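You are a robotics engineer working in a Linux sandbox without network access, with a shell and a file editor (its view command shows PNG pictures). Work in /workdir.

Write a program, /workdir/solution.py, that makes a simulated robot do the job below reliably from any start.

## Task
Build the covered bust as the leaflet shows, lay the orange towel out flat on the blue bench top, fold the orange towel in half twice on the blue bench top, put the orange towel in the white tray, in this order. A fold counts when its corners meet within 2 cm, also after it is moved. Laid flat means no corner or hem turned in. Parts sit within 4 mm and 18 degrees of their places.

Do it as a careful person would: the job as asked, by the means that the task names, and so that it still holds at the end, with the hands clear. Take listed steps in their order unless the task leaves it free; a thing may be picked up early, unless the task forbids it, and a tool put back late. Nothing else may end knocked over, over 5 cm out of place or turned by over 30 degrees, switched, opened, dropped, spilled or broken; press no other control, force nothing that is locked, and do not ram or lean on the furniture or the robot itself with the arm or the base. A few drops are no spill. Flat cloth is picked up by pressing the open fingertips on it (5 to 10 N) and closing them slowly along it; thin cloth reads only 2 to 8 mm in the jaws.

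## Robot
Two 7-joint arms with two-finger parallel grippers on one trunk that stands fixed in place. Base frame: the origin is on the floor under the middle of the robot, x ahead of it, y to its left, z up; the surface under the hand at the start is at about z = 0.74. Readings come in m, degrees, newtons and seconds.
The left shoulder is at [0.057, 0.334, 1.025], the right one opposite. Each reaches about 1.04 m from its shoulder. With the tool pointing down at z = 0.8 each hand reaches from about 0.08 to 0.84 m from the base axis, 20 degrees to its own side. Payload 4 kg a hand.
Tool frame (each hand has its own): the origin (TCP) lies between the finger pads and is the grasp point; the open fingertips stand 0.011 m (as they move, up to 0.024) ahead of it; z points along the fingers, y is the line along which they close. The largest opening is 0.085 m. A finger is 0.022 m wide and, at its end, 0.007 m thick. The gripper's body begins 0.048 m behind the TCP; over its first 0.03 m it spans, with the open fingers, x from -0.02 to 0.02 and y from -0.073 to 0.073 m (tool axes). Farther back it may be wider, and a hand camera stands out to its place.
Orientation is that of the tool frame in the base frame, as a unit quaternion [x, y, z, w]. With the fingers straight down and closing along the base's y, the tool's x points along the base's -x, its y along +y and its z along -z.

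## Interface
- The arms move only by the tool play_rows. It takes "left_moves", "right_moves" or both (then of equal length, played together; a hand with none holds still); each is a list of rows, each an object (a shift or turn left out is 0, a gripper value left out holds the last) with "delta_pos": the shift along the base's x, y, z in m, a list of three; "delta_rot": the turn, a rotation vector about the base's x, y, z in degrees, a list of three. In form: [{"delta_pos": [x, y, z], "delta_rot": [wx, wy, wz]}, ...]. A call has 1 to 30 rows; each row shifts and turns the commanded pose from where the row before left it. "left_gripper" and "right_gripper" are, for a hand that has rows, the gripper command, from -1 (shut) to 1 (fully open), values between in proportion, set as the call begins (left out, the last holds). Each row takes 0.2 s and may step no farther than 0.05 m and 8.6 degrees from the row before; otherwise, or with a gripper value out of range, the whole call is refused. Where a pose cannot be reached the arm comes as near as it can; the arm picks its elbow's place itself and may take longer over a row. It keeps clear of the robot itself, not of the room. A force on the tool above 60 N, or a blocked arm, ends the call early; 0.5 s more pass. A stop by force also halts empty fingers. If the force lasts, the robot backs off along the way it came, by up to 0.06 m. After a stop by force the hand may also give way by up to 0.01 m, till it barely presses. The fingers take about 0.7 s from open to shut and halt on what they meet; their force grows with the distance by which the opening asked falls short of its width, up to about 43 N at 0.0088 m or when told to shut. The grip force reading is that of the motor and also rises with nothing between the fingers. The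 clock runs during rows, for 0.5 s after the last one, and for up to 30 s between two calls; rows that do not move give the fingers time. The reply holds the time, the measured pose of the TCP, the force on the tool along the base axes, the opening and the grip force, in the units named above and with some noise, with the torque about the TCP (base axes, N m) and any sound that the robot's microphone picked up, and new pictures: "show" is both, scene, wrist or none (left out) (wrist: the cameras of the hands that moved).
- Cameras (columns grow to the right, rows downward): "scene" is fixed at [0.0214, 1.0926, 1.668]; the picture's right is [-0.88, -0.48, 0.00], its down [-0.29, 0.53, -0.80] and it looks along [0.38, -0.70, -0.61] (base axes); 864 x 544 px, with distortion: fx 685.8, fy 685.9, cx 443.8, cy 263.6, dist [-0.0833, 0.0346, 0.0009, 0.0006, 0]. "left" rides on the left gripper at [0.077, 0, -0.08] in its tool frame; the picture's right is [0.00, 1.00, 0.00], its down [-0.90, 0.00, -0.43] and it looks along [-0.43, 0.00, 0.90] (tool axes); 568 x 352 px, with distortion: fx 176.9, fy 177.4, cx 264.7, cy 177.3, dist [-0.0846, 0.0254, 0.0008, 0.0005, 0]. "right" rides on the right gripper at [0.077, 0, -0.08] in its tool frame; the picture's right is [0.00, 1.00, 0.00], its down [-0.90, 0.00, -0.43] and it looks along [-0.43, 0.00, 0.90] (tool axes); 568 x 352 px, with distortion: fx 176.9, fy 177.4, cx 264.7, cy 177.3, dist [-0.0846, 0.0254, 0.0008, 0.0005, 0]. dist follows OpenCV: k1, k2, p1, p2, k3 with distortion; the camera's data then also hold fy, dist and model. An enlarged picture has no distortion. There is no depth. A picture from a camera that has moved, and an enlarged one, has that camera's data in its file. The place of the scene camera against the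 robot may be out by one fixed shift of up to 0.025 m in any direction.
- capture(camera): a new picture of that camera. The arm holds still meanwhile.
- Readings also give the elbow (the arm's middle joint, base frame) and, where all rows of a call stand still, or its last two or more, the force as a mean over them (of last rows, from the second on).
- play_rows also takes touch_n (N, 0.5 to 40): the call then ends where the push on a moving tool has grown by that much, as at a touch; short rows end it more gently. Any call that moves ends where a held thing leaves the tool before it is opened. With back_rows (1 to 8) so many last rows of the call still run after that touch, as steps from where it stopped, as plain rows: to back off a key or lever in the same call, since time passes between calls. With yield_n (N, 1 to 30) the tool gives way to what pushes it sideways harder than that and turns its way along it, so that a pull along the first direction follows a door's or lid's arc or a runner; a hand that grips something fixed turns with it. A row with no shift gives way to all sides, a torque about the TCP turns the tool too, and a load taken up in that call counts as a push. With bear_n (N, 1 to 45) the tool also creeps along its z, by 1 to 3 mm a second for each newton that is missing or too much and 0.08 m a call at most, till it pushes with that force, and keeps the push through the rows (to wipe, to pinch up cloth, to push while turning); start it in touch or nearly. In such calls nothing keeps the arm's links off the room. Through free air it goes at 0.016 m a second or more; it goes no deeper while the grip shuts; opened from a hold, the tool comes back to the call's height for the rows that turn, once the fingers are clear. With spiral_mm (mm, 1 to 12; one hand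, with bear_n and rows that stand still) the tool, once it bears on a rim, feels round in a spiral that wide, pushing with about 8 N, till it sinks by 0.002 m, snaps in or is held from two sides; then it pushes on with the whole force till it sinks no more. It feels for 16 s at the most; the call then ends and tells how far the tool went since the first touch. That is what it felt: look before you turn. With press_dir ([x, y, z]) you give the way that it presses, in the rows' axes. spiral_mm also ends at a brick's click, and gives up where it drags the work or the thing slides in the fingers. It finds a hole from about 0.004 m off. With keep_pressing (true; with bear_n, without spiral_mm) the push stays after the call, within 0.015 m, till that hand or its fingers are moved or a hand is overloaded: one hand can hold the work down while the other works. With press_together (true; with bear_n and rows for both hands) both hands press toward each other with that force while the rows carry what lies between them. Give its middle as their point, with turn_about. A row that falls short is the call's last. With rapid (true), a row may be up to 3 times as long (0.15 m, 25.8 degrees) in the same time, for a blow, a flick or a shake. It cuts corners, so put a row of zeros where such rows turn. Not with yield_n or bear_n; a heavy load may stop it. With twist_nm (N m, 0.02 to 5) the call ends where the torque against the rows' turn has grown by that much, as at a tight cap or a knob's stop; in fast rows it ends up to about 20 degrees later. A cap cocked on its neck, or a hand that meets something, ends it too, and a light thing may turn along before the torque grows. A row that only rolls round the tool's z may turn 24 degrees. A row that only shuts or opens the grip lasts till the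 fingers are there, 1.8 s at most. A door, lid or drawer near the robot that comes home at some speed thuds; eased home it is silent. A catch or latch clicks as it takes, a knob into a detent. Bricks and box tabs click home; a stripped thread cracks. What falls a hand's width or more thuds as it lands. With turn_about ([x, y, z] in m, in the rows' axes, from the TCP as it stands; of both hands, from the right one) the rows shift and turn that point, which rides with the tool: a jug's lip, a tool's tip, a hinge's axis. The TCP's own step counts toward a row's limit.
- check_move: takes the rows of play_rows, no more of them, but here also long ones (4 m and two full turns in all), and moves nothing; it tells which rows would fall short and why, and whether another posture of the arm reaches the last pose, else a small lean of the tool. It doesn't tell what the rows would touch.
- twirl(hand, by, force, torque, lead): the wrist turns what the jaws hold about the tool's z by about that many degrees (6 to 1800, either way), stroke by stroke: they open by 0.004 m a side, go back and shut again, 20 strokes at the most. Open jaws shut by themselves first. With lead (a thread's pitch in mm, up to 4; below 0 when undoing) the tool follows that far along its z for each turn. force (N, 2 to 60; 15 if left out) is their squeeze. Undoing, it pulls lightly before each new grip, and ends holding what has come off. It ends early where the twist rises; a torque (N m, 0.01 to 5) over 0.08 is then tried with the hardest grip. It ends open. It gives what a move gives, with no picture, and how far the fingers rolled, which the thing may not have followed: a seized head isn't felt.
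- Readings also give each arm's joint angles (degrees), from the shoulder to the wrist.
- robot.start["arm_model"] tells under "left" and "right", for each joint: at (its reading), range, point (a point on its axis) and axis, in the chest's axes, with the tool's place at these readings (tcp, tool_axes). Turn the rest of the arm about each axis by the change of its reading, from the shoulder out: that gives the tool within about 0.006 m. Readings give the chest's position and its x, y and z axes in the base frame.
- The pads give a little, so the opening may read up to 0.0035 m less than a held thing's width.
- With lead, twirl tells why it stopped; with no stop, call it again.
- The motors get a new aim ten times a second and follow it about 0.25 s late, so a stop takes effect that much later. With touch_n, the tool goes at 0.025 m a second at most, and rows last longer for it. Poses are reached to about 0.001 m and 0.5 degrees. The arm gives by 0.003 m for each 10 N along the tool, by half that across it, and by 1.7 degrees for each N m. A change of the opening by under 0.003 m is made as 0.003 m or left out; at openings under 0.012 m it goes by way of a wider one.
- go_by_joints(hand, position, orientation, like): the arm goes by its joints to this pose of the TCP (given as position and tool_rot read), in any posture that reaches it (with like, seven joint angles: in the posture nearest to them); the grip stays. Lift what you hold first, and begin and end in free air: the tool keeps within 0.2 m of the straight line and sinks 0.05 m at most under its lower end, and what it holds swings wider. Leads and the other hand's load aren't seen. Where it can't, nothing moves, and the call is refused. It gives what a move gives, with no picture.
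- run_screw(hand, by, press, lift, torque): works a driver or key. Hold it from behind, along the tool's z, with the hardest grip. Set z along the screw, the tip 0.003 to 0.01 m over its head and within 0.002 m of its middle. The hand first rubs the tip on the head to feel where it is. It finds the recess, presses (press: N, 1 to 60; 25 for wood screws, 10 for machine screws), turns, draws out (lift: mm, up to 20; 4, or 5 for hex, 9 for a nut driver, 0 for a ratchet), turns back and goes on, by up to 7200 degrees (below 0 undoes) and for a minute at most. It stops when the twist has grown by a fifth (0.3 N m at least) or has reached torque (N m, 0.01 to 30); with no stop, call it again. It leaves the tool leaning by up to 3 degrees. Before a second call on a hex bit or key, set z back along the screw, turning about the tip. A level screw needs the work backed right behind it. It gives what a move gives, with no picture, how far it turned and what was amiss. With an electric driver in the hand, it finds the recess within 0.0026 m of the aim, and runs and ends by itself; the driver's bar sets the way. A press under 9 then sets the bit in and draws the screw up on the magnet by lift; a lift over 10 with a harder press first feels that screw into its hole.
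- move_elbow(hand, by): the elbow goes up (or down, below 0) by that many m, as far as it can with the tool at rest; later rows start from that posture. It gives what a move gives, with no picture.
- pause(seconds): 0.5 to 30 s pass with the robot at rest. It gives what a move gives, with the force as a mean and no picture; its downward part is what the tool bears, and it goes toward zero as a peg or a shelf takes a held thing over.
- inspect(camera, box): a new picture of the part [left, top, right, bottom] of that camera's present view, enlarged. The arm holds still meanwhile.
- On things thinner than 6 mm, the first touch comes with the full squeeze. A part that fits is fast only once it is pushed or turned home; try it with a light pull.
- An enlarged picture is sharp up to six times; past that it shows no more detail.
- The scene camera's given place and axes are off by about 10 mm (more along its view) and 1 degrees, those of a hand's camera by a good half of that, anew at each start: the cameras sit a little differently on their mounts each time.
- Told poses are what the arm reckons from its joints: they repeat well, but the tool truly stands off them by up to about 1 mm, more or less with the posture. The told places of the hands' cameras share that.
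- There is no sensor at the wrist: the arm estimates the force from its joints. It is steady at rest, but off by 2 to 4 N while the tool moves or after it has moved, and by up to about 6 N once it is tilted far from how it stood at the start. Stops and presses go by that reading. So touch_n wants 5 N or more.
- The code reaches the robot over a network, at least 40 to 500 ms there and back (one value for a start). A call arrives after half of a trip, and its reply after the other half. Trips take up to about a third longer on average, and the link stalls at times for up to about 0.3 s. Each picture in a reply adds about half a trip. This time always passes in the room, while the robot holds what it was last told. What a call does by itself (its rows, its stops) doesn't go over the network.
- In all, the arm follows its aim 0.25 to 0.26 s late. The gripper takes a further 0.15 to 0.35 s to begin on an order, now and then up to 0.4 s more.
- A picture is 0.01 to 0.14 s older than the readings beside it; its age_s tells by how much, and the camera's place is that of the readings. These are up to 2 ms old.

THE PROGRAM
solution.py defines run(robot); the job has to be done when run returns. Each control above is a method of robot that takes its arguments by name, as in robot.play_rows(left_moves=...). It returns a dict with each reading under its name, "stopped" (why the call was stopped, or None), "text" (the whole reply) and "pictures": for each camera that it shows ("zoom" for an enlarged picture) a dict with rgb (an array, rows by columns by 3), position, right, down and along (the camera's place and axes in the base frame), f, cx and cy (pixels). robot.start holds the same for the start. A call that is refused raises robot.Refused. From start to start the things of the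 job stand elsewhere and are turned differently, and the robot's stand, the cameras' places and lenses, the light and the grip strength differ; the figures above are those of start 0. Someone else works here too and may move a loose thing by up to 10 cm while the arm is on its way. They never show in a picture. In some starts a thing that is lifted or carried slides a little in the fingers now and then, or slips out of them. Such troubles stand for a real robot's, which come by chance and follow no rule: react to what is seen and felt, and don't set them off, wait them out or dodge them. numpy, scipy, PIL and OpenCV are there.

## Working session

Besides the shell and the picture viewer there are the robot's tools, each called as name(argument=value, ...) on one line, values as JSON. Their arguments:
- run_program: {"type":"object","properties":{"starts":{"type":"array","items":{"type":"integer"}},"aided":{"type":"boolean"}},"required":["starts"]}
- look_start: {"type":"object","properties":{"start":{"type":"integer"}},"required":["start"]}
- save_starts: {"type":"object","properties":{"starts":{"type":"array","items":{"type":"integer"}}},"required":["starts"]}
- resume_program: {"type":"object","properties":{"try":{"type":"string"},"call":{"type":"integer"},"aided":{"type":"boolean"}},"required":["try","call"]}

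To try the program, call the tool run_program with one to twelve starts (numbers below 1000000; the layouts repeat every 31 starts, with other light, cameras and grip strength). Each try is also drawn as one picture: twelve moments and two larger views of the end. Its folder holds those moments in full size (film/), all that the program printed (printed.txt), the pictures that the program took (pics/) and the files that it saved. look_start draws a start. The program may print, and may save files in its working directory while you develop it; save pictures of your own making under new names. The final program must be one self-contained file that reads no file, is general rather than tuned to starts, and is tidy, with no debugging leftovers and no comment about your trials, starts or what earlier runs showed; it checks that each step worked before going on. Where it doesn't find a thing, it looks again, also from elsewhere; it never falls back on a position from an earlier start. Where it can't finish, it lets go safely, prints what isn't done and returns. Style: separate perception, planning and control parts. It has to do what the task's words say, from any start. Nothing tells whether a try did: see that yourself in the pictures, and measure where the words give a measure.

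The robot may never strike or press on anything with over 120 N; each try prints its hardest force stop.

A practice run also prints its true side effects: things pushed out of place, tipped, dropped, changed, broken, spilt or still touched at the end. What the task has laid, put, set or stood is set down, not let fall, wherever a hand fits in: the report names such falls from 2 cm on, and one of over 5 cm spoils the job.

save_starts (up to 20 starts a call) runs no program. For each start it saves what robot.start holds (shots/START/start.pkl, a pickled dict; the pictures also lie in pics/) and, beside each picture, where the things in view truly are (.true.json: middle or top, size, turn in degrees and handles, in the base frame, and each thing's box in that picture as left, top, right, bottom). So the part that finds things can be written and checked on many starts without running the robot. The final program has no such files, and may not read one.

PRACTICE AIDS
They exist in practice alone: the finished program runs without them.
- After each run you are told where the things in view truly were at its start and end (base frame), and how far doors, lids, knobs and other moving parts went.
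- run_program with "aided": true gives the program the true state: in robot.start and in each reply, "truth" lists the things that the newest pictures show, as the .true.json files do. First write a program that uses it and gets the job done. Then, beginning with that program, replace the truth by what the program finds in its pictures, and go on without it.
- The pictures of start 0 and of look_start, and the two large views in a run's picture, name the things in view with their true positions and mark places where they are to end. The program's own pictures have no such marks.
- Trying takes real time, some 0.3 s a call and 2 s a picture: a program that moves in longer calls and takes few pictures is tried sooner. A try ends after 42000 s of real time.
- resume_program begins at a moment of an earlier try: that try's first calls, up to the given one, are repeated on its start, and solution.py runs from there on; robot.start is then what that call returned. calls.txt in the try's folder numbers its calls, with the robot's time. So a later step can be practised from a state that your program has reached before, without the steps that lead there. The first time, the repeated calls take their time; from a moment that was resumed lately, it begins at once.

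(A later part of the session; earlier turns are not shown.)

```bash
cd /workdir && cat src/45_cloth_plan*
```

```text
# ======================================================================================
# Planning: pinches of the towel and the paths that lay it
# ======================================================================================

PINCH_OPENING = 0.038
PINCH_DEPTH = 0.035
PINCH_INSET = 0.013
HEM_MARGIN = 0.045
STROKE = 0.045
SHUT_FINGERTIP = 0.0238
# spot: where the fingers meet; inward: from the edge into the cloth, where only the outer finger is to move, else zero
Pinch = namedtuple("Pinch", "spot inward opening", defaults=(np.zeros(2), PINCH_OPENING))
# front: the x of the bench's front edge; middle: the y about which the towel is laid; columns: what stands round it
Site = namedtuple("Site", "front middle columns")


def find_site(plan, columns):
    """The strip of the bench, from its front edge on, that has room for the open towel and suits both arms best."""
    spots = plan.grid.spots(plan.top)
    front = spots[np.abs(spots[:, 1]) < 0.1, 0].min()
    beside = columns[columns[:, 0] - columns[:, 2] < front + TOWEL_WIDTH + 0.02]
    middles = np.arange(-0.3, 0.2, 0.005)
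    gaps = np.abs(middles[:, None] - beside[:, 1]) - beside[:, 2] - TOWEL_LENGTH / 2 - 0.2 * (beside[:, 3] - BENCH_Z)
    middle = middles[np.argmax(np.minimum(gaps.min(axis=1, initial=1.0), 0.04) - 0.1 * np.abs(middles))]
    return Site(front, middle, columns)


def fingertips_at(spot, attitude, height=0.0):
    """The waypoint that puts the lowest edge of the fingertips at that spot and height."""
    along = tool_rotation(attitude).apply(UP)
    return at_height(spot, height + 0.011 * np.linalg.norm(along[:2])) - along * SHUT_FINGERTIP, attitude


def raised(waypoint, by):
    return waypoint[0] + by * UP, waypoint[1]


def shifted(waypoint, by):
    return waypoint[0] + np.r_[by, 0], waypoint[1]


def hand_over(hand, spot, height, yaw, site, lean=(0.0, 0.0)):
    """The waypoint with the fingertips there, leaned further if a tall neighbour or the arm's length asks for it."""
    azimuth = heading(spot - SHOULDER[hand][:2])
    yaw = azimuth + SIDE[hand] * np.clip(SIDE[hand] * (yaw - azimuth), 20, 305)
    tall = site.columns[site.columns[:, 3] > BENCH_Z + 0.1]
    toward = min(tall[:, :2] - spot, key=np.linalg.norm, default=np.zeros(2))
    for extra in range(0, 30, 5):
        waypoint = fingertips_at(spot, np.r_[yaw, lean + extra * unit(toward)], height)
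        if clearance(waypoint, hand_balls(PINCH_OPENING), tall) > 0.018:
            break
    return fingertips_at(spot, leaned_to_reach(hand, *waypoint)[1], height)


def workable(paths, site, opening=PINCH_OPENING, gap=0.004):
    """Whether all waypoints of the paths {hand: waypoints} are within reach and clear of the things round the site."""
    return all(reachable(hand, *waypoint) and clearance(waypoint, hand_balls(opening), site.columns) > gap
               for hand, path in paths.items() for waypoint in path)


def open_fingers(pinch, waypoint):
    """Where the hand comes down for the pinch that ends at the waypoint."""
    return shifted(waypoint, -pinch.inward * pinch.opening / 2)


def approaches(holds):
    """Paths from high above down to where the open fingers are about to touch; holds are {hand: (pinch, waypoint)}."""
    return {hand: [leaned_to_reach(hand, *raised(open_fingers(*hold), by)) for by in (0.24, 0.11, 0.04, 0.007)]
            for hand, hold in holds.items()}


def pinch_waypoints(hand, pinch, site):
    """The ways (cost, waypoint) in which the hand can make the pinch with both fingertips level."""
    for turn, pitch in product((90, -90), range(-40, 41, 8)):
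        yaw = heading(pinch.inward) + turn
        waypoint = fingertips_at(pinch.spot, unwound(hand, at_height(pinch.spot, 0), np.r_[yaw, pitch * direction(yaw)]))
        start = open_fingers(pinch, waypoint)
        if workable({hand: [start, raised(start, 0.05), raised(waypoint, 0.002)]}, site):
            yield abs(pitch) / 8, waypoint


def corner_pinch(corner, hem=None):
    """A pinch across the corner's tip, or else square to that one of its hems."""
    if hem is None:
        inward = unit(corner.hems.sum(axis=0))
        return Pinch(corner.tip + (PINCH_DEPTH + 0.008) * inward, inward)
    along, other = corner.hems[hem], corner.hems[1 - hem]
    inward = unit(other - (other @ along) * along)
    return Pinch(corner.tip + PINCH_INSET * along + PINCH_DEPTH * other, inward)


def on_the_bench(pinch, site):
    return min(pinch.spot[0], pinch.spot[0] - pinch.opening * pinch.inward[0]) > site.front + 0.002


def hem_pinches(cloth):
    """Pairs of pinches (worth, pinches, short) on what may be one hem: at both its corners, or at one and farther along."""
    for one, two in combinations(cloth.corners, 2):
        length, line = np.linalg.norm(two.tip - one.tip), unit(two.tip - one.tip)
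        hems = np.argmax(one.hems @ line), np.argmin(two.hems @ line)
        askew = np.degrees(np.arccos(np.clip([one.hems[hems[0]] @ line, -two.hems[hems[1]] @ line], -1, 1)))
        short = hems[0] == one.striped, hems[1] == two.striped
        full = TOWEL_WIDTH if short[0] else TOWEL_LENGTH
        worth = (np.sqrt(one.score * two.score) * np.exp(-(askew @ askew) / 50 ** 2)
                 * np.interp(length / full, [0.5, 0.7, 0.9, 1.04, 1.1], [0, 0.6, 1, 1, 0])
                 * (0.1 if short[0] != short[1] else 0.7 if short[0] else 1) * (1 if hems[0] != hems[1] else 0.5))
        yield worth, [corner_pinch(one, hems[0]), corner_pinch(two, hems[1])], any(short)
    for corner, hem in product(cloth.corners, (0, 1)):
        points = cloth.hem_from(corner, hem)
        length = np.linalg.norm(points[-1] - corner.tip)
        if length > 0.14:
            first = corner_pinch(corner, hem)
            inward = turned(unit(points[-1] - points[-6]), 90)
            inward *= np.sign(inward @ first.inward)
            worth = corner.score * np.interp(length, [0.14, 0.25], [0.28, 0.38])
            yield worth, [first, Pinch(points[-3] + PINCH_DEPTH * inward, inward)], hem == corner.striped


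def long_side_pinches(cloth):
    """Pairs of pinches (worth, pinches, short) at the ends of the near and the far side of a towel that lies open."""
    for side, inward in ((0, cloth.box.axes[0]), (2, -cloth.box.axes[0])):
        gaps, points = cloth.shortfall(side), np.linspace(*cloth.box.corners[side:side + 2], 25)
        ends = np.argmin(gaps[:3] + [0, 0.007, 0.014]), 24 - np.argmin(gaps[:-4:-1] + [0, 0.007, 0.014])
        along = unit(points[-1] - points[0])
        tips = [cloth.outline[np.linalg.norm(cloth.outline - points[end], axis=1).argmin()] for end in ends]
        yield (1 - 8 * (gaps[0] + gaps[-1]),
               [Pinch(tip + way * PINCH_INSET * along + PINCH_DEPTH * inward, inward) for tip, way in zip(tips, (1, -1))], False)


def gap_between(waypoints):
    """The least gap between the two hands."""
    balls = hand_balls(PINCH_OPENING)
    left, right = (position + tool_rotation(attitude).apply(balls[:, :3]) for position, attitude in waypoints)
    return (np.linalg.norm(left[:, None] - right, axis=2) - balls[:, 3] - balls[:, 3:]).min()


def hoisting_paths(holds, site):
    """Paths that take two pinches up and side by side, with the pads facing the robot."""
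    left, right = (holds[hand][0].spot for hand in SIDE)
    span, swing = np.linalg.norm(left - right), wrap(90 - heading(left - right))
    start, end = (left + right) / 2, np.array([site.front + 0.1, site.middle])
    paths = {hand: [] for hand in SIDE}
    for (hand, side), share in product(SIDE.items(), np.linspace(0, 1, 5)):
        pinch, (_, attitude) = holds[hand]
        turn = swing + wrap(-heading(pinch.inward) - swing, 180)
        spot = start + share * (end - start) + side * span / 2 * direction(90 - (1 - share) * swing)
        paths[hand].append(hand_over(hand, spot, 0.08 + 0.24 * share, attitude[0] + share * turn, site, (1 - share) * attitude[1:]))
    return paths


def two_hand_holds(pinches, site):
    """Holds of two pinches and the hoisting paths on from them, the handiest first."""
    options = []
    for order in (pinches, pinches[::-1]):
        crossing = abs(wrap(heading(order[0].spot - order[1].spot) - 90))
        for ways in product(*(pinch_waypoints(hand, pinch, site) for hand, pinch in zip(SIDE, order))):
            gap = gap_between([waypoint for _, waypoint in ways])
            if crossing < 115 and gap > 0.012:
                holds = {hand: (pinch, waypoint) for hand, pinch, (_, waypoint) in zip(SIDE, order, ways)}
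                options.append((sum(cost for cost, _ in ways) + crossing / 30 - 50 * min(gap, 0.06), holds))
    for _, holds in sorted(options, key=lambda option: option[0]):
        paths = hoisting_paths(holds, site)
        if workable(paths, site) and min(map(gap_between, zip(*paths.values()))) > 0.012:
            yield holds, paths


def paths_across_front(site, span, yaws, course):
    """Paths of the two hands side by side through a course of (distance from the front edge, height)."""
    return {hand: [hand_over(hand, np.array([site.front + ahead, site.middle + side * span / 2]), height, yaws[hand], site)
                   for ahead, height in course] for hand, side in SIDE.items()}


def forward_paths(site, span, yaws):
    """Paths that lay a hanging sheet by drawing it up over the bench's front edge."""
    beyond = site.columns[np.abs(site.columns[:, 1] - site.middle) < span / 2 + 0.02]
    end = min(HEM_MARGIN + TOWEL_WIDTH - PINCH_DEPTH, beyond[:, 0].min(initial=2.0) - site.front - 0.04)
    course = [(-0.05, 0.28), (-0.05, 0.09), (0.03, 0.04), (0.14, 0.03), (end - 0.03, 0.02), (end, 0.005)]
    return paths_across_front(site, span, yaws, course)


def sideways_paths(site, span, yaws, inward):
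    """Paths (and their way along y) that swing a hanging sheet round and lay it across the bench, the best first."""
    x = site.front + HEM_MARGIN + PINCH_INSET + max(span, 0.2) / 2
    course = [(0.5, -0.08, 0.37), (0.9, -0.17, 0.37), (1, -0.18, 0.33), (1, -0.11, 0.27), (1, 0, 0.16), (1, 0.12, 0.03), (1, 0.165, 0.005)]
    options = sorted(product((90, -90, 65, -65), (1, -1), (15, 30, 40)),
                     key=lambda option: option[2] - abs(option[0]) + option[1] * (20 * turned(inward, option[0])[1] - 3))
    for swing, way, lean in options:
        paths = {hand: [hand_over(hand, [x, site.middle + way * ahead] + side * span / 2 * direction(90 + share * swing),
                                  height, yaws[hand] + share * swing, site, (0, -side * share * lean))
                        for share, ahead, height in course] for hand, side in SIDE.items()}
        if workable(paths, site):
            yield paths, way


def trailing_path(hand, start, middle, site):
    """The path that hangs the towel from one pinch and then lays it across the bench toward the hand's own side."""
    yaw, x = SIDE[hand] * 180, site.front + 0.135
    end = site.middle + (0.27 if hand == "left" else -0.16)
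    above = [(middle + start[0][:2]) / 2, (middle + [x, site.middle]) / 2]
    return [raised(start, 0.06), hand_over(hand, above[0], 0.22, (2 * start[1][0] + yaw) / 3, site),
            hand_over(hand, above[1], 0.4, (start[1][0] + 2 * yaw) / 3, site),
            *(hand_over(hand, np.array([x, end - SIDE[hand] * back]), height, yaw, site)
              for back, height in ((0.43, 0.45), (0.42, 0.4), (0.35, 0.32), (0.2, 0.16), (0.07, 0.03), (0, 0.005)))]


def one_hand_holds(cloth, site):
    """Holds by which to hang the towel from one hand, those at its own corners first."""
    pinches = [(corner.score, corner_pinch(corner)) for corner in cloth.corners]
    for point in cloth.outline[::40]:
        inward = unit(cloth.middle - point)
        pinches.append((np.linalg.norm(cloth.middle - point) - 0.3, Pinch(point + PINCH_DEPTH * inward, inward)))
    options = []
    for (score, pinch), hand in product(pinches, SIDE):
        for cost, waypoint in pinch_waypoints(hand, pinch, site) if on_the_bench(pinch, site) else ():
            trails = SIDE[hand] * turned(pinch.inward, SIDE[hand] * 180 - waypoint[1][0])[1] < 0
            options.append((cost - 10 * score - 2 * trails, {hand: (pinch, waypoint)}))
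    return [holds for _, holds in sorted(options, key=lambda option: option[0])]


def corner_stroke(cloth, site, corner):
    """The hold (hand, waypoint) of one hand on the open towel, and the other's path that strokes that corner outward."""
    stroker, holder = ("left", "right") if corner in (0, 3) else ("right", "left")
    tip = cloth.box.corners[corner]
    way = unit(tip - cloth.middle)
    yaw = SIDE[stroker] * 90 + wrap(heading(way), 180)
    start = min(-0.06, -0.035 - 2 * cloth.corner_gaps[corner])
    for end in np.arange(0.008, -0.025, -0.004):
        course = [(start - 0.02, 0.03), (start - 0.015, 0.012), (start, 0.0045), (end, 0.0045), (end, 0.05)]
        path = [hand_over(stroker, tip + ahead * way, height, yaw, site) for ahead, height in course]
        if workable({stroker: path}, site, 0.0):
            return holder, hand_over(holder, cloth.middle - 0.09 * way, 0, SIDE[holder] * 90, site), stroker, path
    return None


def smoothing_drag(cloth, site, suspect, tried):
    """A drag of the open towel away from its worst side, which unrolls what is turned under there; or None.

    Returns that side and, for each hand, the waypoint at which it presses and its shift. The suspect side goes first.
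    """
    corners, axes, sides = cloth.box
    lacking = np.maximum([TOWEL_WIDTH, TOWEL_LENGTH] - sides, 0)
    missing = {side: cloth.shortfall(side).max() + lacking[side % 2] for side in {0, 1, 2, 3} - tried}
    for side in sorted(missing, key=lambda side: 0.003 * (side % 2) - 0.008 * (side == suspect) - missing[side]):
        way, leading = axes[side % 2] * (1 if side < 2 else -1), corners[[side - 2, side - 1]]
        aims = dict(zip(SIDE, leading[np.argsort(-leading[:, 1])]))
        if side % 2:
            aims = {"left" if way[1] > 0 else "right": leading.mean(axis=0)}
        for length in np.arange(np.clip(2 * missing[side], 0.035, 0.07), 0.02, -0.01) if missing[side] > 0.008 else ():
            drags = {}
            for hand, aim in aims.items():
                aim = aim + [max(site.front + 0.012 - aim[0] - length * way[0], 0), 0]
                waypoint = hand_over(hand, cloth.nearest_inside(aim, 0.014), 0, SIDE[hand] * 90, site)
                drags[hand] = waypoint, length * way + 0.004 * SIDE[hand] * axes[1]
            if workable({hand: [start, shifted(start, by)] for hand, (start, by) in drags.items()}, site, 0.012, 0.008):
                return side, drags
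    return None


# ======================================================================================
# Planning: the folds and the way into the tray
# ======================================================================================
# A fold pinches up the line of the crease, lets both halves hang in front of the bench and draws them back onto it.

FOLD_OPENING = 0.05
STOW_OPENING = 0.07
LAYER_LEAD = 0.002  # by how much each layer of the upper half is pinched nearer to its end, as it lies inside the bend
Fold = namedtuple("Fold", "holds hoist lay")


def first_fold(cloth, site):
    """The fold along the towel's length."""
    corners, _ = cloth.quadrilateral
    ends = {"left": corners[[0, 3]].mean(axis=0), "right": corners[[1, 2]].mean(axis=0)}
    along, inset = unit(ends["left"] - ends["right"]), 0.017
    span, yaws = np.linalg.norm(ends["left"] - ends["right"]) - 2 * inset, {hand: 90 * side for hand, side in SIDE.items()}
    holds = {}
    for hand, side in SIDE.items():
        spot = ends[hand] - side * inset * along + LAYER_LEAD * turned(along, 90)
        holds[hand] = Pinch(spot, opening=FOLD_OPENING), hand_over(hand, spot, 0, heading(along) - 90 + yaws[hand], site)
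    hoist = paths_across_front(site, span, yaws, [(-0.045, 0.16), (-0.045, 0.05)])
    return Fold(holds, {hand: [raised(holds[hand][1], 0.16), *hoist[hand]] for hand in SIDE},
                paths_across_front(site, span, yaws, [(0.02, 0.025), (0.14, 0.02), (0.17, 0.008)]))


def second_fold(cloth, site):
    """The fold across the halved towel. The left hand takes the near end of the crease and swings it to the left."""
    corners, _ = cloth.quadrilateral
    along = unit(corners[0] + corners[3] - corners[1] - corners[2])
    middle, across = corners.mean(axis=0) - 2 * LAYER_LEAD * along, turned(along, -90)
    swing = -90 - heading(across)
    offsets = {"left": -0.0425, "right": 0.0565}  # well inside the open side, so that both layers are caught
    pitches, leans = {"left": 33, "right": -3}, {"left": 27, "right": -8}

    def waypoint(hand, centre, height, share):
        way = turned(across, share * swing)
        yaw = unwound(hand, at_height(middle, 0), np.r_[heading(across) + 180, 0, 0])[0] + share * swing
        lean = ((1 - share) * pitches[hand] + share * leans[hand]) * way
        return fingertips_at(centre + offsets[hand] * way, np.r_[yaw, lean], height)

    def paths(course):
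        return {hand: [waypoint(hand, np.array([site.front + ahead, site.middle]), height, 1) for ahead, height in course]
                for hand in SIDE}

    holds = {hand: (Pinch(middle + offsets[hand] * across, opening=FOLD_OPENING), waypoint(hand, middle, 0, 0)) for hand in SIDE}
    hoist = paths([(-0.045, 0.22), (-0.045, 0.06)])
    return Fold(holds, {hand: [waypoint(hand, middle, 0.22, share) for share in (0, 0.5, 1)] + hoist[hand] for hand in SIDE},
                paths([(0.02, 0.03), (0.19, 0.025), (0.22, 0.012)]))


def stowing(cloth, crease_side, tray, site):
    """The right hand's pinch of the folded towel, and the low path that draws it over the tray's rim.

    The fingers close along the crease, where the outer layer binds the others, so that none is drawn out.
    """
    corners, _ = cloth.quadrilateral
    edge = max((corners + np.roll(corners, 1, axis=0)) / 2 - corners.mean(axis=0), key=lambda edge: edge @ crease_side)
    ahead = unit(edge)
    crease, end = corners.mean(axis=0) + edge - 0.016 * ahead, placed([0, -0.068, 0], tray)[:2]
    length, way = np.linalg.norm(end - crease), unit(end - crease)
    path = []
    for gone_by in np.linspace(0, length, 15):
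        spot = crease + gone_by * way
        lag = 2 * np.arctan(np.tan(np.radians(wrap(heading(ahead) - heading(way))) / 2) * np.exp(-gone_by / 0.09))
        height = np.interp(turned(spot - tray[:2], -tray[2])[1], [-0.068, -0.02, 0.04, 0.15, 0.22], [0.02, 0.043, 0.048, 0.048, 0.022])
        path.append(hand_over("right", spot, height if gone_by else 0, heading(way) + np.degrees(lag), site))
    return {"right": (Pinch(crease, opening=STOW_OPENING), path[0])}, {"right": [*path[1:], raised(path[-1], -0.011)]}
```

```bash
cd /workdir && cat src/40_plan* src/60_bust*
```

```text
# ======================================================================================
# Planning: reach, clearance, viewpoints and routes
# ======================================================================================
# A waypoint is (position, attitude). Obstacles are upright columns, rows of [x, y, radius, top].

SHOULDER = {"left": np.array([0.058, 0.334, 1.025]), "right": np.array([0.058, -0.334, 1.025])}
UPPER_ARM, FOREARM, WRIST_TO_TOOL = 0.421, 0.314, 0.3095
FINGERTIP = 0.022


def unwound(hand, position, attitude):
    """The same attitude, with its yaw taken from the one turn that the wrist can roll through."""
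    middle = heading(position - SHOULDER[hand]) + SIDE[hand] * 170
    return np.r_[middle + wrap(attitude[0] - middle), attitude[1:]]


def reachable(hand, position, attitude):
    """Whether the waypoint suits the arm's length and the wrist's bend and roll, with the elbow up."""
    along = tool_rotation(attitude).apply(UP)
    wrist = position - along * WRIST_TO_TOOL - SHOULDER[hand]
    span, outward = np.linalg.norm(wrist), unit(wrist)
    if not 0.27 < span < 0.728:
        return False
    ahead = (span ** 2 + FOREARM ** 2 - UPPER_ARM ** 2) / (2 * span * FOREARM)
    forearm = ahead * outward - np.sqrt(1 - ahead ** 2) * unit(UP - outward[2] * outward)
    roll = SIDE[hand] * (attitude[0] - heading(position - SHOULDER[hand]))
    return forearm @ along > -0.36 and 15 < roll < 310


def leaned_to_reach(hand, position, attitude):
    """The waypoint, with the fingers leaned away from the shoulder as far as the arm's length asks."""
    outward = np.r_[0, unit((position - SHOULDER[hand])[:2])]
    leans = [attitude + lean * outward for lean in range(0, 60, 3)]
    return position, next((lean for lean in leans if reachable(hand, position, lean)), attitude)


def hand_balls(opening):
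    """The hand, as balls [x, y, z, radius] in the tool frame."""
    half = opening / 2
    side = np.array([[0, half + 0.002, 0.008, 0.012], [0, half + 0.005, -0.015, 0.012],
                     [0, half + 0.018, -0.035, 0.018], [0, 0.052, -0.06, 0.022],
                     [0.082, 0.008, -0.09, 0.026], [0.055, 0.02, -0.165, 0.03]])
    trunk = [[0, 0, -0.085, 0.04], [0, 0, -0.13, 0.045], [0, 0, -0.18, 0.048], [0, 0, -0.24, 0.05], [0, 0, -0.31, 0.055]]
    return np.vstack([side, side * [1, -1, 1, 1], trunk])


def columns_of(thing, pose, level=0.0):
    """Columns that enclose a thing."""
    balls = thing.solid.balls
    centres = placed(balls[:, :3], pose, level)
    if thing is HEAD:
        return np.c_[centres[:, :2], balls[:, 3], centres[:, 2] + balls[:, 3]]
    if thing is NECK:
        return np.c_[placed([[-0.002, 0, 0], [0.014, 0, 0]], pose)[:, :2], [0.02, 0.019], BENCH_Z + level + np.array([0.048, 0.064])]
    body = [*pose[:2], np.linalg.norm(balls[:, :2], axis=1).max() + 0.002, centres[:, 2].max()]
    return np.array([body, [*pose[:2], 0.014 if thing is COVER else 0.004, body[3] + 0.022]])


def clearance(waypoint, balls, columns):
    """The least gap between the obstacles and these balls of the tool frame."""
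    centres = waypoint[0] + tool_rotation(waypoint[1]).apply(balls[:, :3])
    beside = np.linalg.norm(centres[:, None, :2] - columns[:, :2], axis=2) - columns[:, 2]
    above = centres[:, None, 2] - columns[:, 3]
    return (np.hypot(np.maximum(beside, 0), np.maximum(above, 0)) - balls[:, 3:]).min(initial=1.0)


def route(hand, start, goal, balls, columns):
    """Waypoints up, across and down to the goal, at the least height that clears the obstacles."""
    shares = np.linspace(0, 1, 2 + int(np.linalg.norm((goal[0] - start[0])[:2]) / 0.02 + abs(goal[1] - start[1])[0] / 15))
    needed = min(0.015, *(clearance(end, balls, columns) - 0.002 for end in (start, goal)))
    for height in np.arange(max(start[0][2], goal[0][2]), 1.15, 0.015):
        path = [leaned_to_reach(hand, np.r_[(start[0] + share * (goal[0] - start[0]))[:2], height],
                                start[1] + share * (goal[1] - start[1])) for share in shares]
        if min(clearance(waypoint, balls, columns) for waypoint in path) >= needed:
            break
    return [path[0], path[len(path) // 2], path[-1], goal]


def viewpoint(target, attitude, distance, lean=0.0):
    """The waypoint from which the hand's camera sees the target at that distance, so far off the tool's axis."""
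    sight = np.array([-np.sin(np.radians(lean)), 0, np.cos(np.radians(lean))])
    attitude = np.r_[attitude, 0.0, 0.0][:3]
    return target - tool_rotation(attitude).apply(CAMERA_PLACE + sight * distance), attitude


def best_viewpoint(hand, target, offset, near_yaw, columns):
    """A waypoint that puts the camera about at that offset from the target, with a clear sight of it."""
    options = []
    for yaw in SIDE[hand] * np.arange(30, 300, 15):
        for lean, back in product(range(0, 50, 10), (0, 0.04, 0.08, 0.14, 0.2)):
            outward = unit((target - SHOULDER[hand])[:2])
            attitude = np.r_[yaw, lean * outward]
            camera = target + offset - np.r_[back * outward, 0]
            x, y, z = tool_rotation(attitude).inv().apply(target - camera)
            askew = max(abs(np.degrees(np.arctan2(-x, z)) - 10) - 12, 0) + max(abs(np.degrees(np.arctan2(y, z))) - 15, 0)
            options.append((abs(yaw - near_yaw) / 10 + lean / 5 + 2 * askew + 400 * back,
                            camera - tool_rotation(attitude).apply(CAMERA_PLACE), attitude))
    for _, position, attitude in sorted(options, key=lambda option: option[0]):
        if reachable(hand, position, attitude) and clearance((position, attitude), hand_balls(0.085), columns) > 0.015:
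            return position, attitude
    return None


# ======================================================================================
# Planning: grasps of the bust's parts and the cover
# ======================================================================================

STAND_PEG = -0.0218
# point: of the tool, in the thing's frame; seat: where the thing's origin ends, along the stand's nose and up;
# peg: the height of the peg or step that it goes over
Hold = namedtuple("Hold", "point width opening turns seat peg")
HOLDS = {
    PLINTH: Hold([0, 0, 0.026], 0.046, 0.066, range(0, 360, 90), (STAND_PEG, 0.020), 0.014),
    NECK: Hold([0.0062, 0, 0.034], 0.0372, 0.058, (0, 180), (STAND_PEG, 0.042), 0.020),
    HEAD: Hold([0.005, 0, 0.030], 0.040, 0.060, (0, 180), (STAND_PEG + 0.0137, 0.090), 0.016),
    COVER: Hold([0, 0, 0.174], 0.027, 0.060, range(0, 360, 15), (0, 0.014), 0.006),
}


def seat_pose(thing, stand):
    along, level = HOLDS[thing].seat
    return np.r_[stand[:2] + along * direction(stand[2]), stand[2]], level


def hand_on(hand, thing, grasp, pose, level=0.0):
    """The waypoint of a hand that has that grasp (an attitude in the thing's frame) of a thing at that pose."""
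    position = placed(HOLDS[thing].point, pose, level)
    return position, unwound(hand, position, np.r_[grasp[0] + pose[2], turned(grasp[1:], pose[2])])


def choose_grasp(hand, thing, pose, goal, level, rise, columns):
    """The grasp with which the hand is best clear and within reach where it takes the thing and where it sets it.

    Returns the grasp, the goal with the yaw that suits it, and the gap that is left.
    """
    balls, best = hand_balls(HOLDS[thing].opening), (-np.inf, None, None, -1.0)
    goal_yaws = {360: [0], 90: [0, 90, 180, 270], 0: range(0, 360, 30)}[thing.period]
    for turn, pitch, roll in product(HOLDS[thing].turns, (0, 12, -12, 24, -24), (0, 6, -6) if thing.period else (0,)):
        grasp = np.r_[turn, turned([pitch, roll], turn)]
        taking = hand_on(hand, thing, grasp, pose)
        if not reachable(hand, taking[0] + 0.03 * UP, taking[1]):
            continue
        gap_taking = clearance(taking, balls, columns)
        for extra in goal_yaws:
            setting = hand_on(hand, thing, grasp, goal + [0, 0, extra], level)
            if reachable(hand, setting[0] + rise * UP, setting[1]):
                gap = min(gap_taking, clearance(setting, balls, columns))
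                score = 1000 * min(gap, 0.02) - abs(pitch) / 6 - abs(roll) - abs(setting[1][0] - taking[1][0]) / 100
                if score > best[0]:
                    best = score, grasp, goal + [0, 0, extra], gap
    return best[1:]


def probe_offsets():
    """Offsets (along and across the fingers' width) at which to feel for a peg, the likeliest first."""
    offsets = 0.0022 * np.array([(i + j / 2, 0.866 * j) for i in range(-5, 6) for j in range(-3, 4)])
    odds = np.linalg.norm(offsets / [0.007, 0.005], axis=1)
    return offsets[np.argsort(odds)][:np.sum(odds < 1)]


def free_spots(plan, columns):
    """Spots in front of the left arm with room round them, the roomiest first."""
    spots = np.array(list(product(np.arange(0.4, 0.68, 0.03), np.arange(0.0, 0.62, 0.03))))
    gaps = (np.linalg.norm(spots[:, None] - columns[:, :2], axis=2) - columns[:, 2]).min(axis=1, initial=1.0)
    return spots[np.argsort(-np.minimum(gaps, plan.room(spots) + 0.03))]


def grasps_of_fallen(points):
    """Firm grasps (waypoint, width, flaw) with level jaws of a thing with these points on its surface."""
    middle, grasps = points.mean(axis=0), []
    pads = np.array(list(product(np.arange(-0.04, 0.041, 0.005), np.arange(-0.05, 0.03, 0.005))))
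    for yaw, pitch in product(range(0, 180, 10), range(-60, 61, 12)):
        attitude = np.r_[yaw, pitch * direction(yaw)]
        tool = tool_rotation(attitude)
        local = tool.inv().apply(points - middle)
        beside, ahead = (local[:, ::2] - pads[:, None]).transpose(2, 0, 1)
        outside = np.maximum(np.abs(beside) - 0.011, ahead - FINGERTIP)
        for pad, edge, depth in zip(pads, outside, ahead):
            firm, loose = local[edge < -0.002], local[edge < 0.003]
            if len(firm) < 12 or depth.min() < -0.04:
                continue
            touches = [np.average(firm, axis=0, weights=np.exp(side * firm[:, 1] / 0.0007)) for side in (1, -1)]
            width = np.ptp(firm[:, 1])
            slope, skew = np.ptp(loose[:, 1]) - width, np.linalg.norm((touches[0] - touches[1])[::2])
            if 0.006 < width < 0.064 and slope < 0.004 and skew < 0.002 + 0.2 * width:
                centre = np.mean(touches, axis=0)
                position = middle + tool.apply([pad[0], centre[1], pad[1]])
                flaw = 2 * slope + skew + 0.15 * np.linalg.norm(centre)
                grasps += [((position, attitude + [turn, 0, 0]), width, flaw) for turn in (0, 180)]
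    return sorted(grasps, key=lambda grasp: grasp[2])


def over_bench(waypoint, opening):
    """Whether fingertips, knuckles and camera stay above the bench."""
    tips = [[x, side * (opening / 2 + 0.007), FINGERTIP + 0.002, 0.001] for x in (-0.011, 0.011) for side in (1, -1)]
    balls = np.vstack([tips, hand_balls(opening) + [0, 0, 0, 0.002]])
    balls = balls[(balls[:, 2] > FINGERTIP) | (balls[:, 2] < -0.02)]
    return (waypoint[0][2] + tool_rotation(waypoint[1]).apply(balls[:, :3])[:, 2] - balls[:, 3]).min() > BENCH_Z


def righting_moves(hand, thing, rotation, shift, spot, columns):
    """Moves (taking, setting, width) that stand a fallen part up on the spot, or else lay it there the handy way round."""
    def handy(waypoint, opening):
        return (over_bench(waypoint, opening) and reachable(hand, waypoint[0] + 0.06 * UP, waypoint[1])
                and np.linalg.norm(waypoint[1][1:]) < 65 and clearance(waypoint, hand_balls(opening), columns) > 0.004)

    surface = thing.solid.surface()
    grasps = [((position, unwound(hand, position, attitude)), width)
              for (position, attitude), width, _ in grasps_of_fallen(rotation.apply(surface) + shift)]
    grasps = [(taking, width) for taking, width in grasps if handy(taking, width + 0.018)]
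    turn = heading(SHOULDER[hand][:2] - spot) - heading(rotation.apply(UP))
    upright = [(Rotation.from_euler("z", yaw, degrees=True), BENCH_Z) for yaw in range(0, 360, 30)]
    lying = [(Rotation.from_euler("z", turn, degrees=True) * rotation, BENCH_Z - rotation.apply(surface)[:, 2].min())]
    for goals in (upright, lying):
        for taking, width in grasps:
            settings = []
            for goal, height in goals:
                change = goal * rotation.inv()
                position = change.apply(taking[0] - shift) + np.r_[spot, height]
                attitude = unwound(hand, position, tool_attitude(change * tool_rotation(taking[1]), 0))
                if np.linalg.norm(attitude[1:]) > 65:
                    break
                if handy((position, attitude), width + 0.018):
                    settings.append((position, attitude))
            if settings:
                yield taking, min(settings, key=lambda end: np.linalg.norm((end[1] - taking[1]) * [0.3, 1, 1])), width


# ======================================================================================
# Job: the bust
# ======================================================================================


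class Bust:
    """Builds the bust on its stand with the left hand and covers it."""

    hand = "left"
    order = (*PARTS, COVER)

    def __init__(self, place):
        self.place, self.arms, self.poses = place, place.arms, place.poses
        self.nose_seen = False

    def build(self):
        built = self.place.built
        for _ in range(16):
            goal = self.check_stand()
            if len(built) == len(self.order):
                return
            self.add(self.order[len(built)], goal)
        raise Trouble(f"the {self.order[min(len(built), 3)].name} could not be put in its place")

    def sight(self, thing):
        """Look at the thing from above, and more widely if it is not at its last place. Returns the view, or None."""
        near = {STAND: 0.1, COVER: 0.14}.get(thing, 0.06)
        for radius in (near, near + 0.12, near) if self.poses[thing] is not None else ():
            view = self.place.view_of(self.hand, self.poses[thing], radius, 0.36 if thing is COVER else 0.3)
            others = [pose for other, pose in self.poses.items()
                      if other in PARTS and other not in (thing, *self.place.built) and pose is not None]
            pose = find([view], thing, taken=others)
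            debug('sight', thing, pose)
            if pose is not None:
                moved = np.linalg.norm(pose[:2] - self.poses[thing][:2])
                self.poses[thing] = pose if thing is not STAND else np.r_[pose[:2], self.poses[thing][2]]
                if moved < 0.03:
                    return view
            elif radius > near:
                break
        return None

    def locate(self, thing):
        """Find the thing wherever it is, and stand it up if it has fallen over. Returns a view of it."""
        view = self.sight(thing)
        for _ in range(3):
            if view is None:
                self.place.survey(SURVEY[1:4])
                view = self.sight(thing)
            if view is None and thing in PARTS:
                self.poses[thing] = None
                self.stand_up(thing)
                view = self.sight(thing)
        if view is None:
            raise Trouble(f"the {thing.name} was not found upright")
        return view

    def covered(self):
        """Whether the cover shows on the stand."""
        view = self.place.view_of(self.hand, self.poses[STAND], 0.14, 0.4)
        debug('cover check', COVER, find([view], COVER, 0.014), 0.014)
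        return not gone(view, COVER, *seat_pose(COVER, self.poses[STAND]))

    def check_stand(self):
        """Look at the stand and at what was last put on it. Returns the pose that the next thing is to have."""
        built = self.place.built
        if COVER in built:
            if self.covered():
                return None
            built.remove(COVER)
        view = self.locate(STAND)
        nose = nose_heading(view, self.poses[STAND])
        if nose is not None and not (self.nose_seen and abs(wrap(nose - self.poses[STAND][2])) < 3):
            self.poses[STAND][2], self.nose_seen = nose, True
        debug(f'nose {nose}')
        if not self.nose_seen:
            raise Trouble("the lettering of the stand was not found")
        while built and not self.shows_seated(view, built[-1]):
            view = self.place.view_of(self.hand, self.poses[STAND], 0.07, 0.25, (-0.04, 0))
            if not self.shows_seated(view, built[-1]):
                self.poses[built.pop()] = None
        thing = self.order[len(built)]
        goal, level = seat_pose(thing, self.poses[STAND])
        peg = None if thing is COVER else find_peg(view, goal, level + HOLDS[thing].peg)
        debug(f'peg {None if peg is None else 1000 * (peg - goal[:2])}')
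        return goal if peg is None else np.r_[peg, goal[2]]

    def shows_seated(self, view, part):
        pose, level = seat_pose(part, self.poses[STAND])
        inside = silhouette(view, part, pose, level, 0.003)
        share = (mask_of(view, part)[::3, ::3] & inside).sum() / max(inside.sum(), 1)
        debug(f'seated {part.name} {share:.2f}')
        return share > 0.7

    def add(self, thing, goal):
        """One try at taking the thing and setting it in its place."""
        arms, hand, place, hold = self.arms, self.hand, self.place, HOLDS[thing]
        rise, level = 0.16 if thing is COVER else hold.peg + 0.03, hold.seat[1]
        self.locate(thing)
        grasp, goal, gap = choose_grasp(hand, thing, self.poses[thing], goal, level, rise, place.obstacles(thing, *place.built))
        debug(f'grasp {grasp} gap {gap:.3f}')
        if gap < 0.002:
            self.make_room(thing)
            return
        position, attitude = hand_on(hand, thing, grasp, goal, level) if self.pick(thing, grasp) else (None, None)
        if position is None:
            return
        if (self.carry(thing, (position + rise * UP, attitude))
                and not gone(arms.look(hand, at_height(self.poses[STAND], 0.02), 0.09), STAND, self.poses[STAND])
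                and self.insert(thing, position)):
            self.let_go(thing)
            debug('released', thing, goal, level)
            place.built.append(thing)
        elif self.holds(thing):
            if np.linalg.norm((arms.position(hand) - position)[:2]) < 0.02:
                arms.go(hand, np.r_[arms.position(hand)[:2], position[2] + rise], step=0.01)
            self.put_down(thing, grasp, self.poses[thing])
        else:
            debug('LOST')
            arms.go(hand, at_height(arms.position(hand), max(0.24, arms.position(hand)[2] - BENCH_Z)), opening=FULL_OPENING)

    def holds(self, thing):
        return abs(self.arms.width(self.hand) - HOLDS[thing].width) < 0.006

    def pick(self, thing, grasp):
        """Close the hand on the upright thing. False if it is not where it was seen."""
        arms, hand, hold = self.arms, self.hand, HOLDS[thing]
        position, attitude = hand_on(hand, thing, grasp, self.poses[thing])
        above = (0.04 if thing is COVER else thing.height + 0.045 - hold.point[2]) * UP
        if not self.place.travel(hand, (position + above, attitude), opening=hold.opening):
            arms.go_home()
            return False
        if gone(arms.look(hand, position, 0.06), thing, self.poses[thing]):
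            debug('gone')
            return False
        if arms.follow({hand: [(position + 0.6 * above, attitude), (position, attitude)]}, step=0.01, touch_n=10):
            arms.grip([hand], hold.width + 0.003, rest=2)
            arms.grip([hand], 0, rest=3)
            debug('gripped')
            if self.holds(thing):
                return True
        self.let_go(thing)
        return False

    def carry(self, thing, goal):
        arms, hand, balls = self.arms, self.hand, thing.solid.balls
        turn = Rotation.from_euler("z", self.poses[thing][2], degrees=True)
        load = np.c_[(arms.rotation(hand).inv() * turn).apply(balls[:, :3] - HOLDS[thing].point), balls[:, 3] + 0.002]
        arrived = self.place.travel(hand, goal, thing, load, step=0.025, turn=6)
        debug(f'carried {arrived}')
        return arrived and self.holds(thing)

    def insert(self, thing, seat):
        """Feel for the seat with the held thing, straight down so as not to tip it, and press it home.

        The thing may have slid in the fingers, so a stop well below another one also counts as the seat.
        """
        arms, hand, depth = self.arms, self.hand, HOLDS[thing].peg
        if not arms.go(hand, seat + (depth + 0.025) * UP, step=0.005, touch_n=8):
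            arms.shift(hand, 0.02 * UP)
            return False
        stops, offsets = [], list(turned(probe_offsets(), arms.yaw[hand]))
        while offsets and self.holds(thing):
            spot = seat[:2] + offsets.pop(0)
            highest = max([height for height, _ in stops], default=depth)
            arms.go(hand, np.r_[spot, arms.position(hand)[2]], rest=1)
            arms.go(hand, np.r_[spot, seat[2] - 0.001], step=0.002, touch_n=7)
            debug(f'probe {(spot - seat[:2]) * 1000} {1000 * (arms.position(hand) - seat)}')
            for force, sunk in ((15, 0.001), (22, 0.003)) if thing in PARTS else ():
                if arms.position(hand)[2] < seat[2] + highest - sunk:
                    arms.grip([hand], 0, rest=6, bear_n=force, press_dir=DOWN)
                    debug(f'pressed {1000 * (arms.position(hand) - seat)}')
            height = arms.position(hand)[2] - seat[2]
            if height < max(0.5 * depth, highest - 0.7 * depth):
                return height > -0.012 and self.holds(thing)
            stops.append((height, spot - seat[:2]))
            lowest, offset = min(stops, key=lambda stop: stop[0])
            if lowest < height - 0.7 * depth and len(stops) < 30:
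                offsets.insert(0, offset)
            arms.go(hand, np.r_[spot, seat[2] + height + depth + 0.003], step=0.01)
        return False

    def let_go(self, thing):
        self.arms.grip([self.hand], HOLDS[thing].opening, rest=4)
        self.arms.shift(self.hand, 0.06 * UP, step=0.02)

    def put_down(self, thing, grasp, pose):
        """Stand the held thing on the bench."""
        position, attitude = hand_on(self.hand, thing, grasp, pose)
        self.carry(thing, (position + 0.04 * UP, attitude))
        self.arms.go(self.hand, position - 0.004 * UP, attitude, step=0.003, touch_n=7)
        self.let_go(thing)
        self.poses[thing] = pose

    def make_room(self, thing):
        """Move away the loose thing that stands nearest to this one, or else this one itself."""
        place = self.place
        loose = [other for other in self.order if other not in place.built and self.poses[other] is not None]
        loose.sort(key=lambda other: (other is thing, np.linalg.norm(self.poses[other][:2] - self.poses[thing][:2])))
        for other in loose:
            self.locate(other)
            pose, columns = self.poses[other], place.obstacles(other)
            spot = free_spots(place.plan, place.obstacles())[0]
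            grasp, goal, gap = choose_grasp(self.hand, other, pose, np.r_[spot, pose[2]], 0.0, 0.03, columns)
            if gap > 0.002 and self.pick(other, grasp):
                self.put_down(other, grasp, goal)
                return

    def stand_up(self, part):
        """One try at finding a fallen part and standing it up."""
        arms, hand, place = self.arms, self.hand, self.place
        for spot in sorted(place.plan.patches(part.material), key=lambda spot: np.linalg.norm(spot - [0.5, 0.25]))[:4]:
            if not reachable(hand, *leaned_to_reach(hand, at_height(spot, 0.1), np.array([120.0, 0, 0]))):
                continue
            views = [place.view_of(hand, spot, 0.07, 0.24, 0.13 * direction(angle)) for angle in (90, 180, 270)]
            fallen = find_fallen(views + [place.view_of(hand, spot, 0.07)], part, spot)
            debug(f'fallen {spot * 1000} {None if fallen is None else (fallen[0].apply(UP) * 100, fallen[1] * 1000)}', part, np.r_[spot, 0])
            if fallen is None:
                continue
            columns = place.obstacles(part)
            free = free_spots(place.plan, columns)[0]
            moves = righting_moves(hand, part, *fallen, free, columns)
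            for taking, setting, width in islice(moves, 25):
                back = [end[0] - 0.06 * tool_rotation(end[1]).apply(UP) for end in (taking, setting)]
                high = [(at_height(end[0], 0.14), end[1]) for end in (taking, setting)]
                if arms.can_follow({hand: [high[0], taking, *high, setting]}):
                    break
            else:
                continue
            debug(f'righting {taking} {setting} {width}')
            if not (place.travel(hand, (back[0], taking[1]), opening=width + 0.018) or arms.go(hand, back[0], taking[1])):
                return
            arms.go(hand, *taking, step=0.008, touch_n=10)
            arms.grip([hand], width + 0.003, rest=2)
            arms.grip([hand], 0, rest=3)
            debug('righting grip')
            if arms.width(hand) > width / 2:
                arms.shift(hand, 0.06 * UP, step=0.02)
                load = np.array([[0, 0, 0.01, 0.06]])
                if place.travel(hand, (setting[0] + 0.025 * UP, setting[1]), part, load, step=0.025, turn=6):
                    arms.go(hand, setting[0] - 0.004 * UP, step=0.004, touch_n=6)
            debug(f'righting set {1000 * (arms.position(hand) - setting[0])}')
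            arms.grip([hand], min(width + 0.03, FULL_OPENING), rest=4)
            arms.shift(hand, -0.07 * arms.rotation(hand).apply(UP), step=0.015)
            self.poses[part] = np.r_[free, 0]
            return
```

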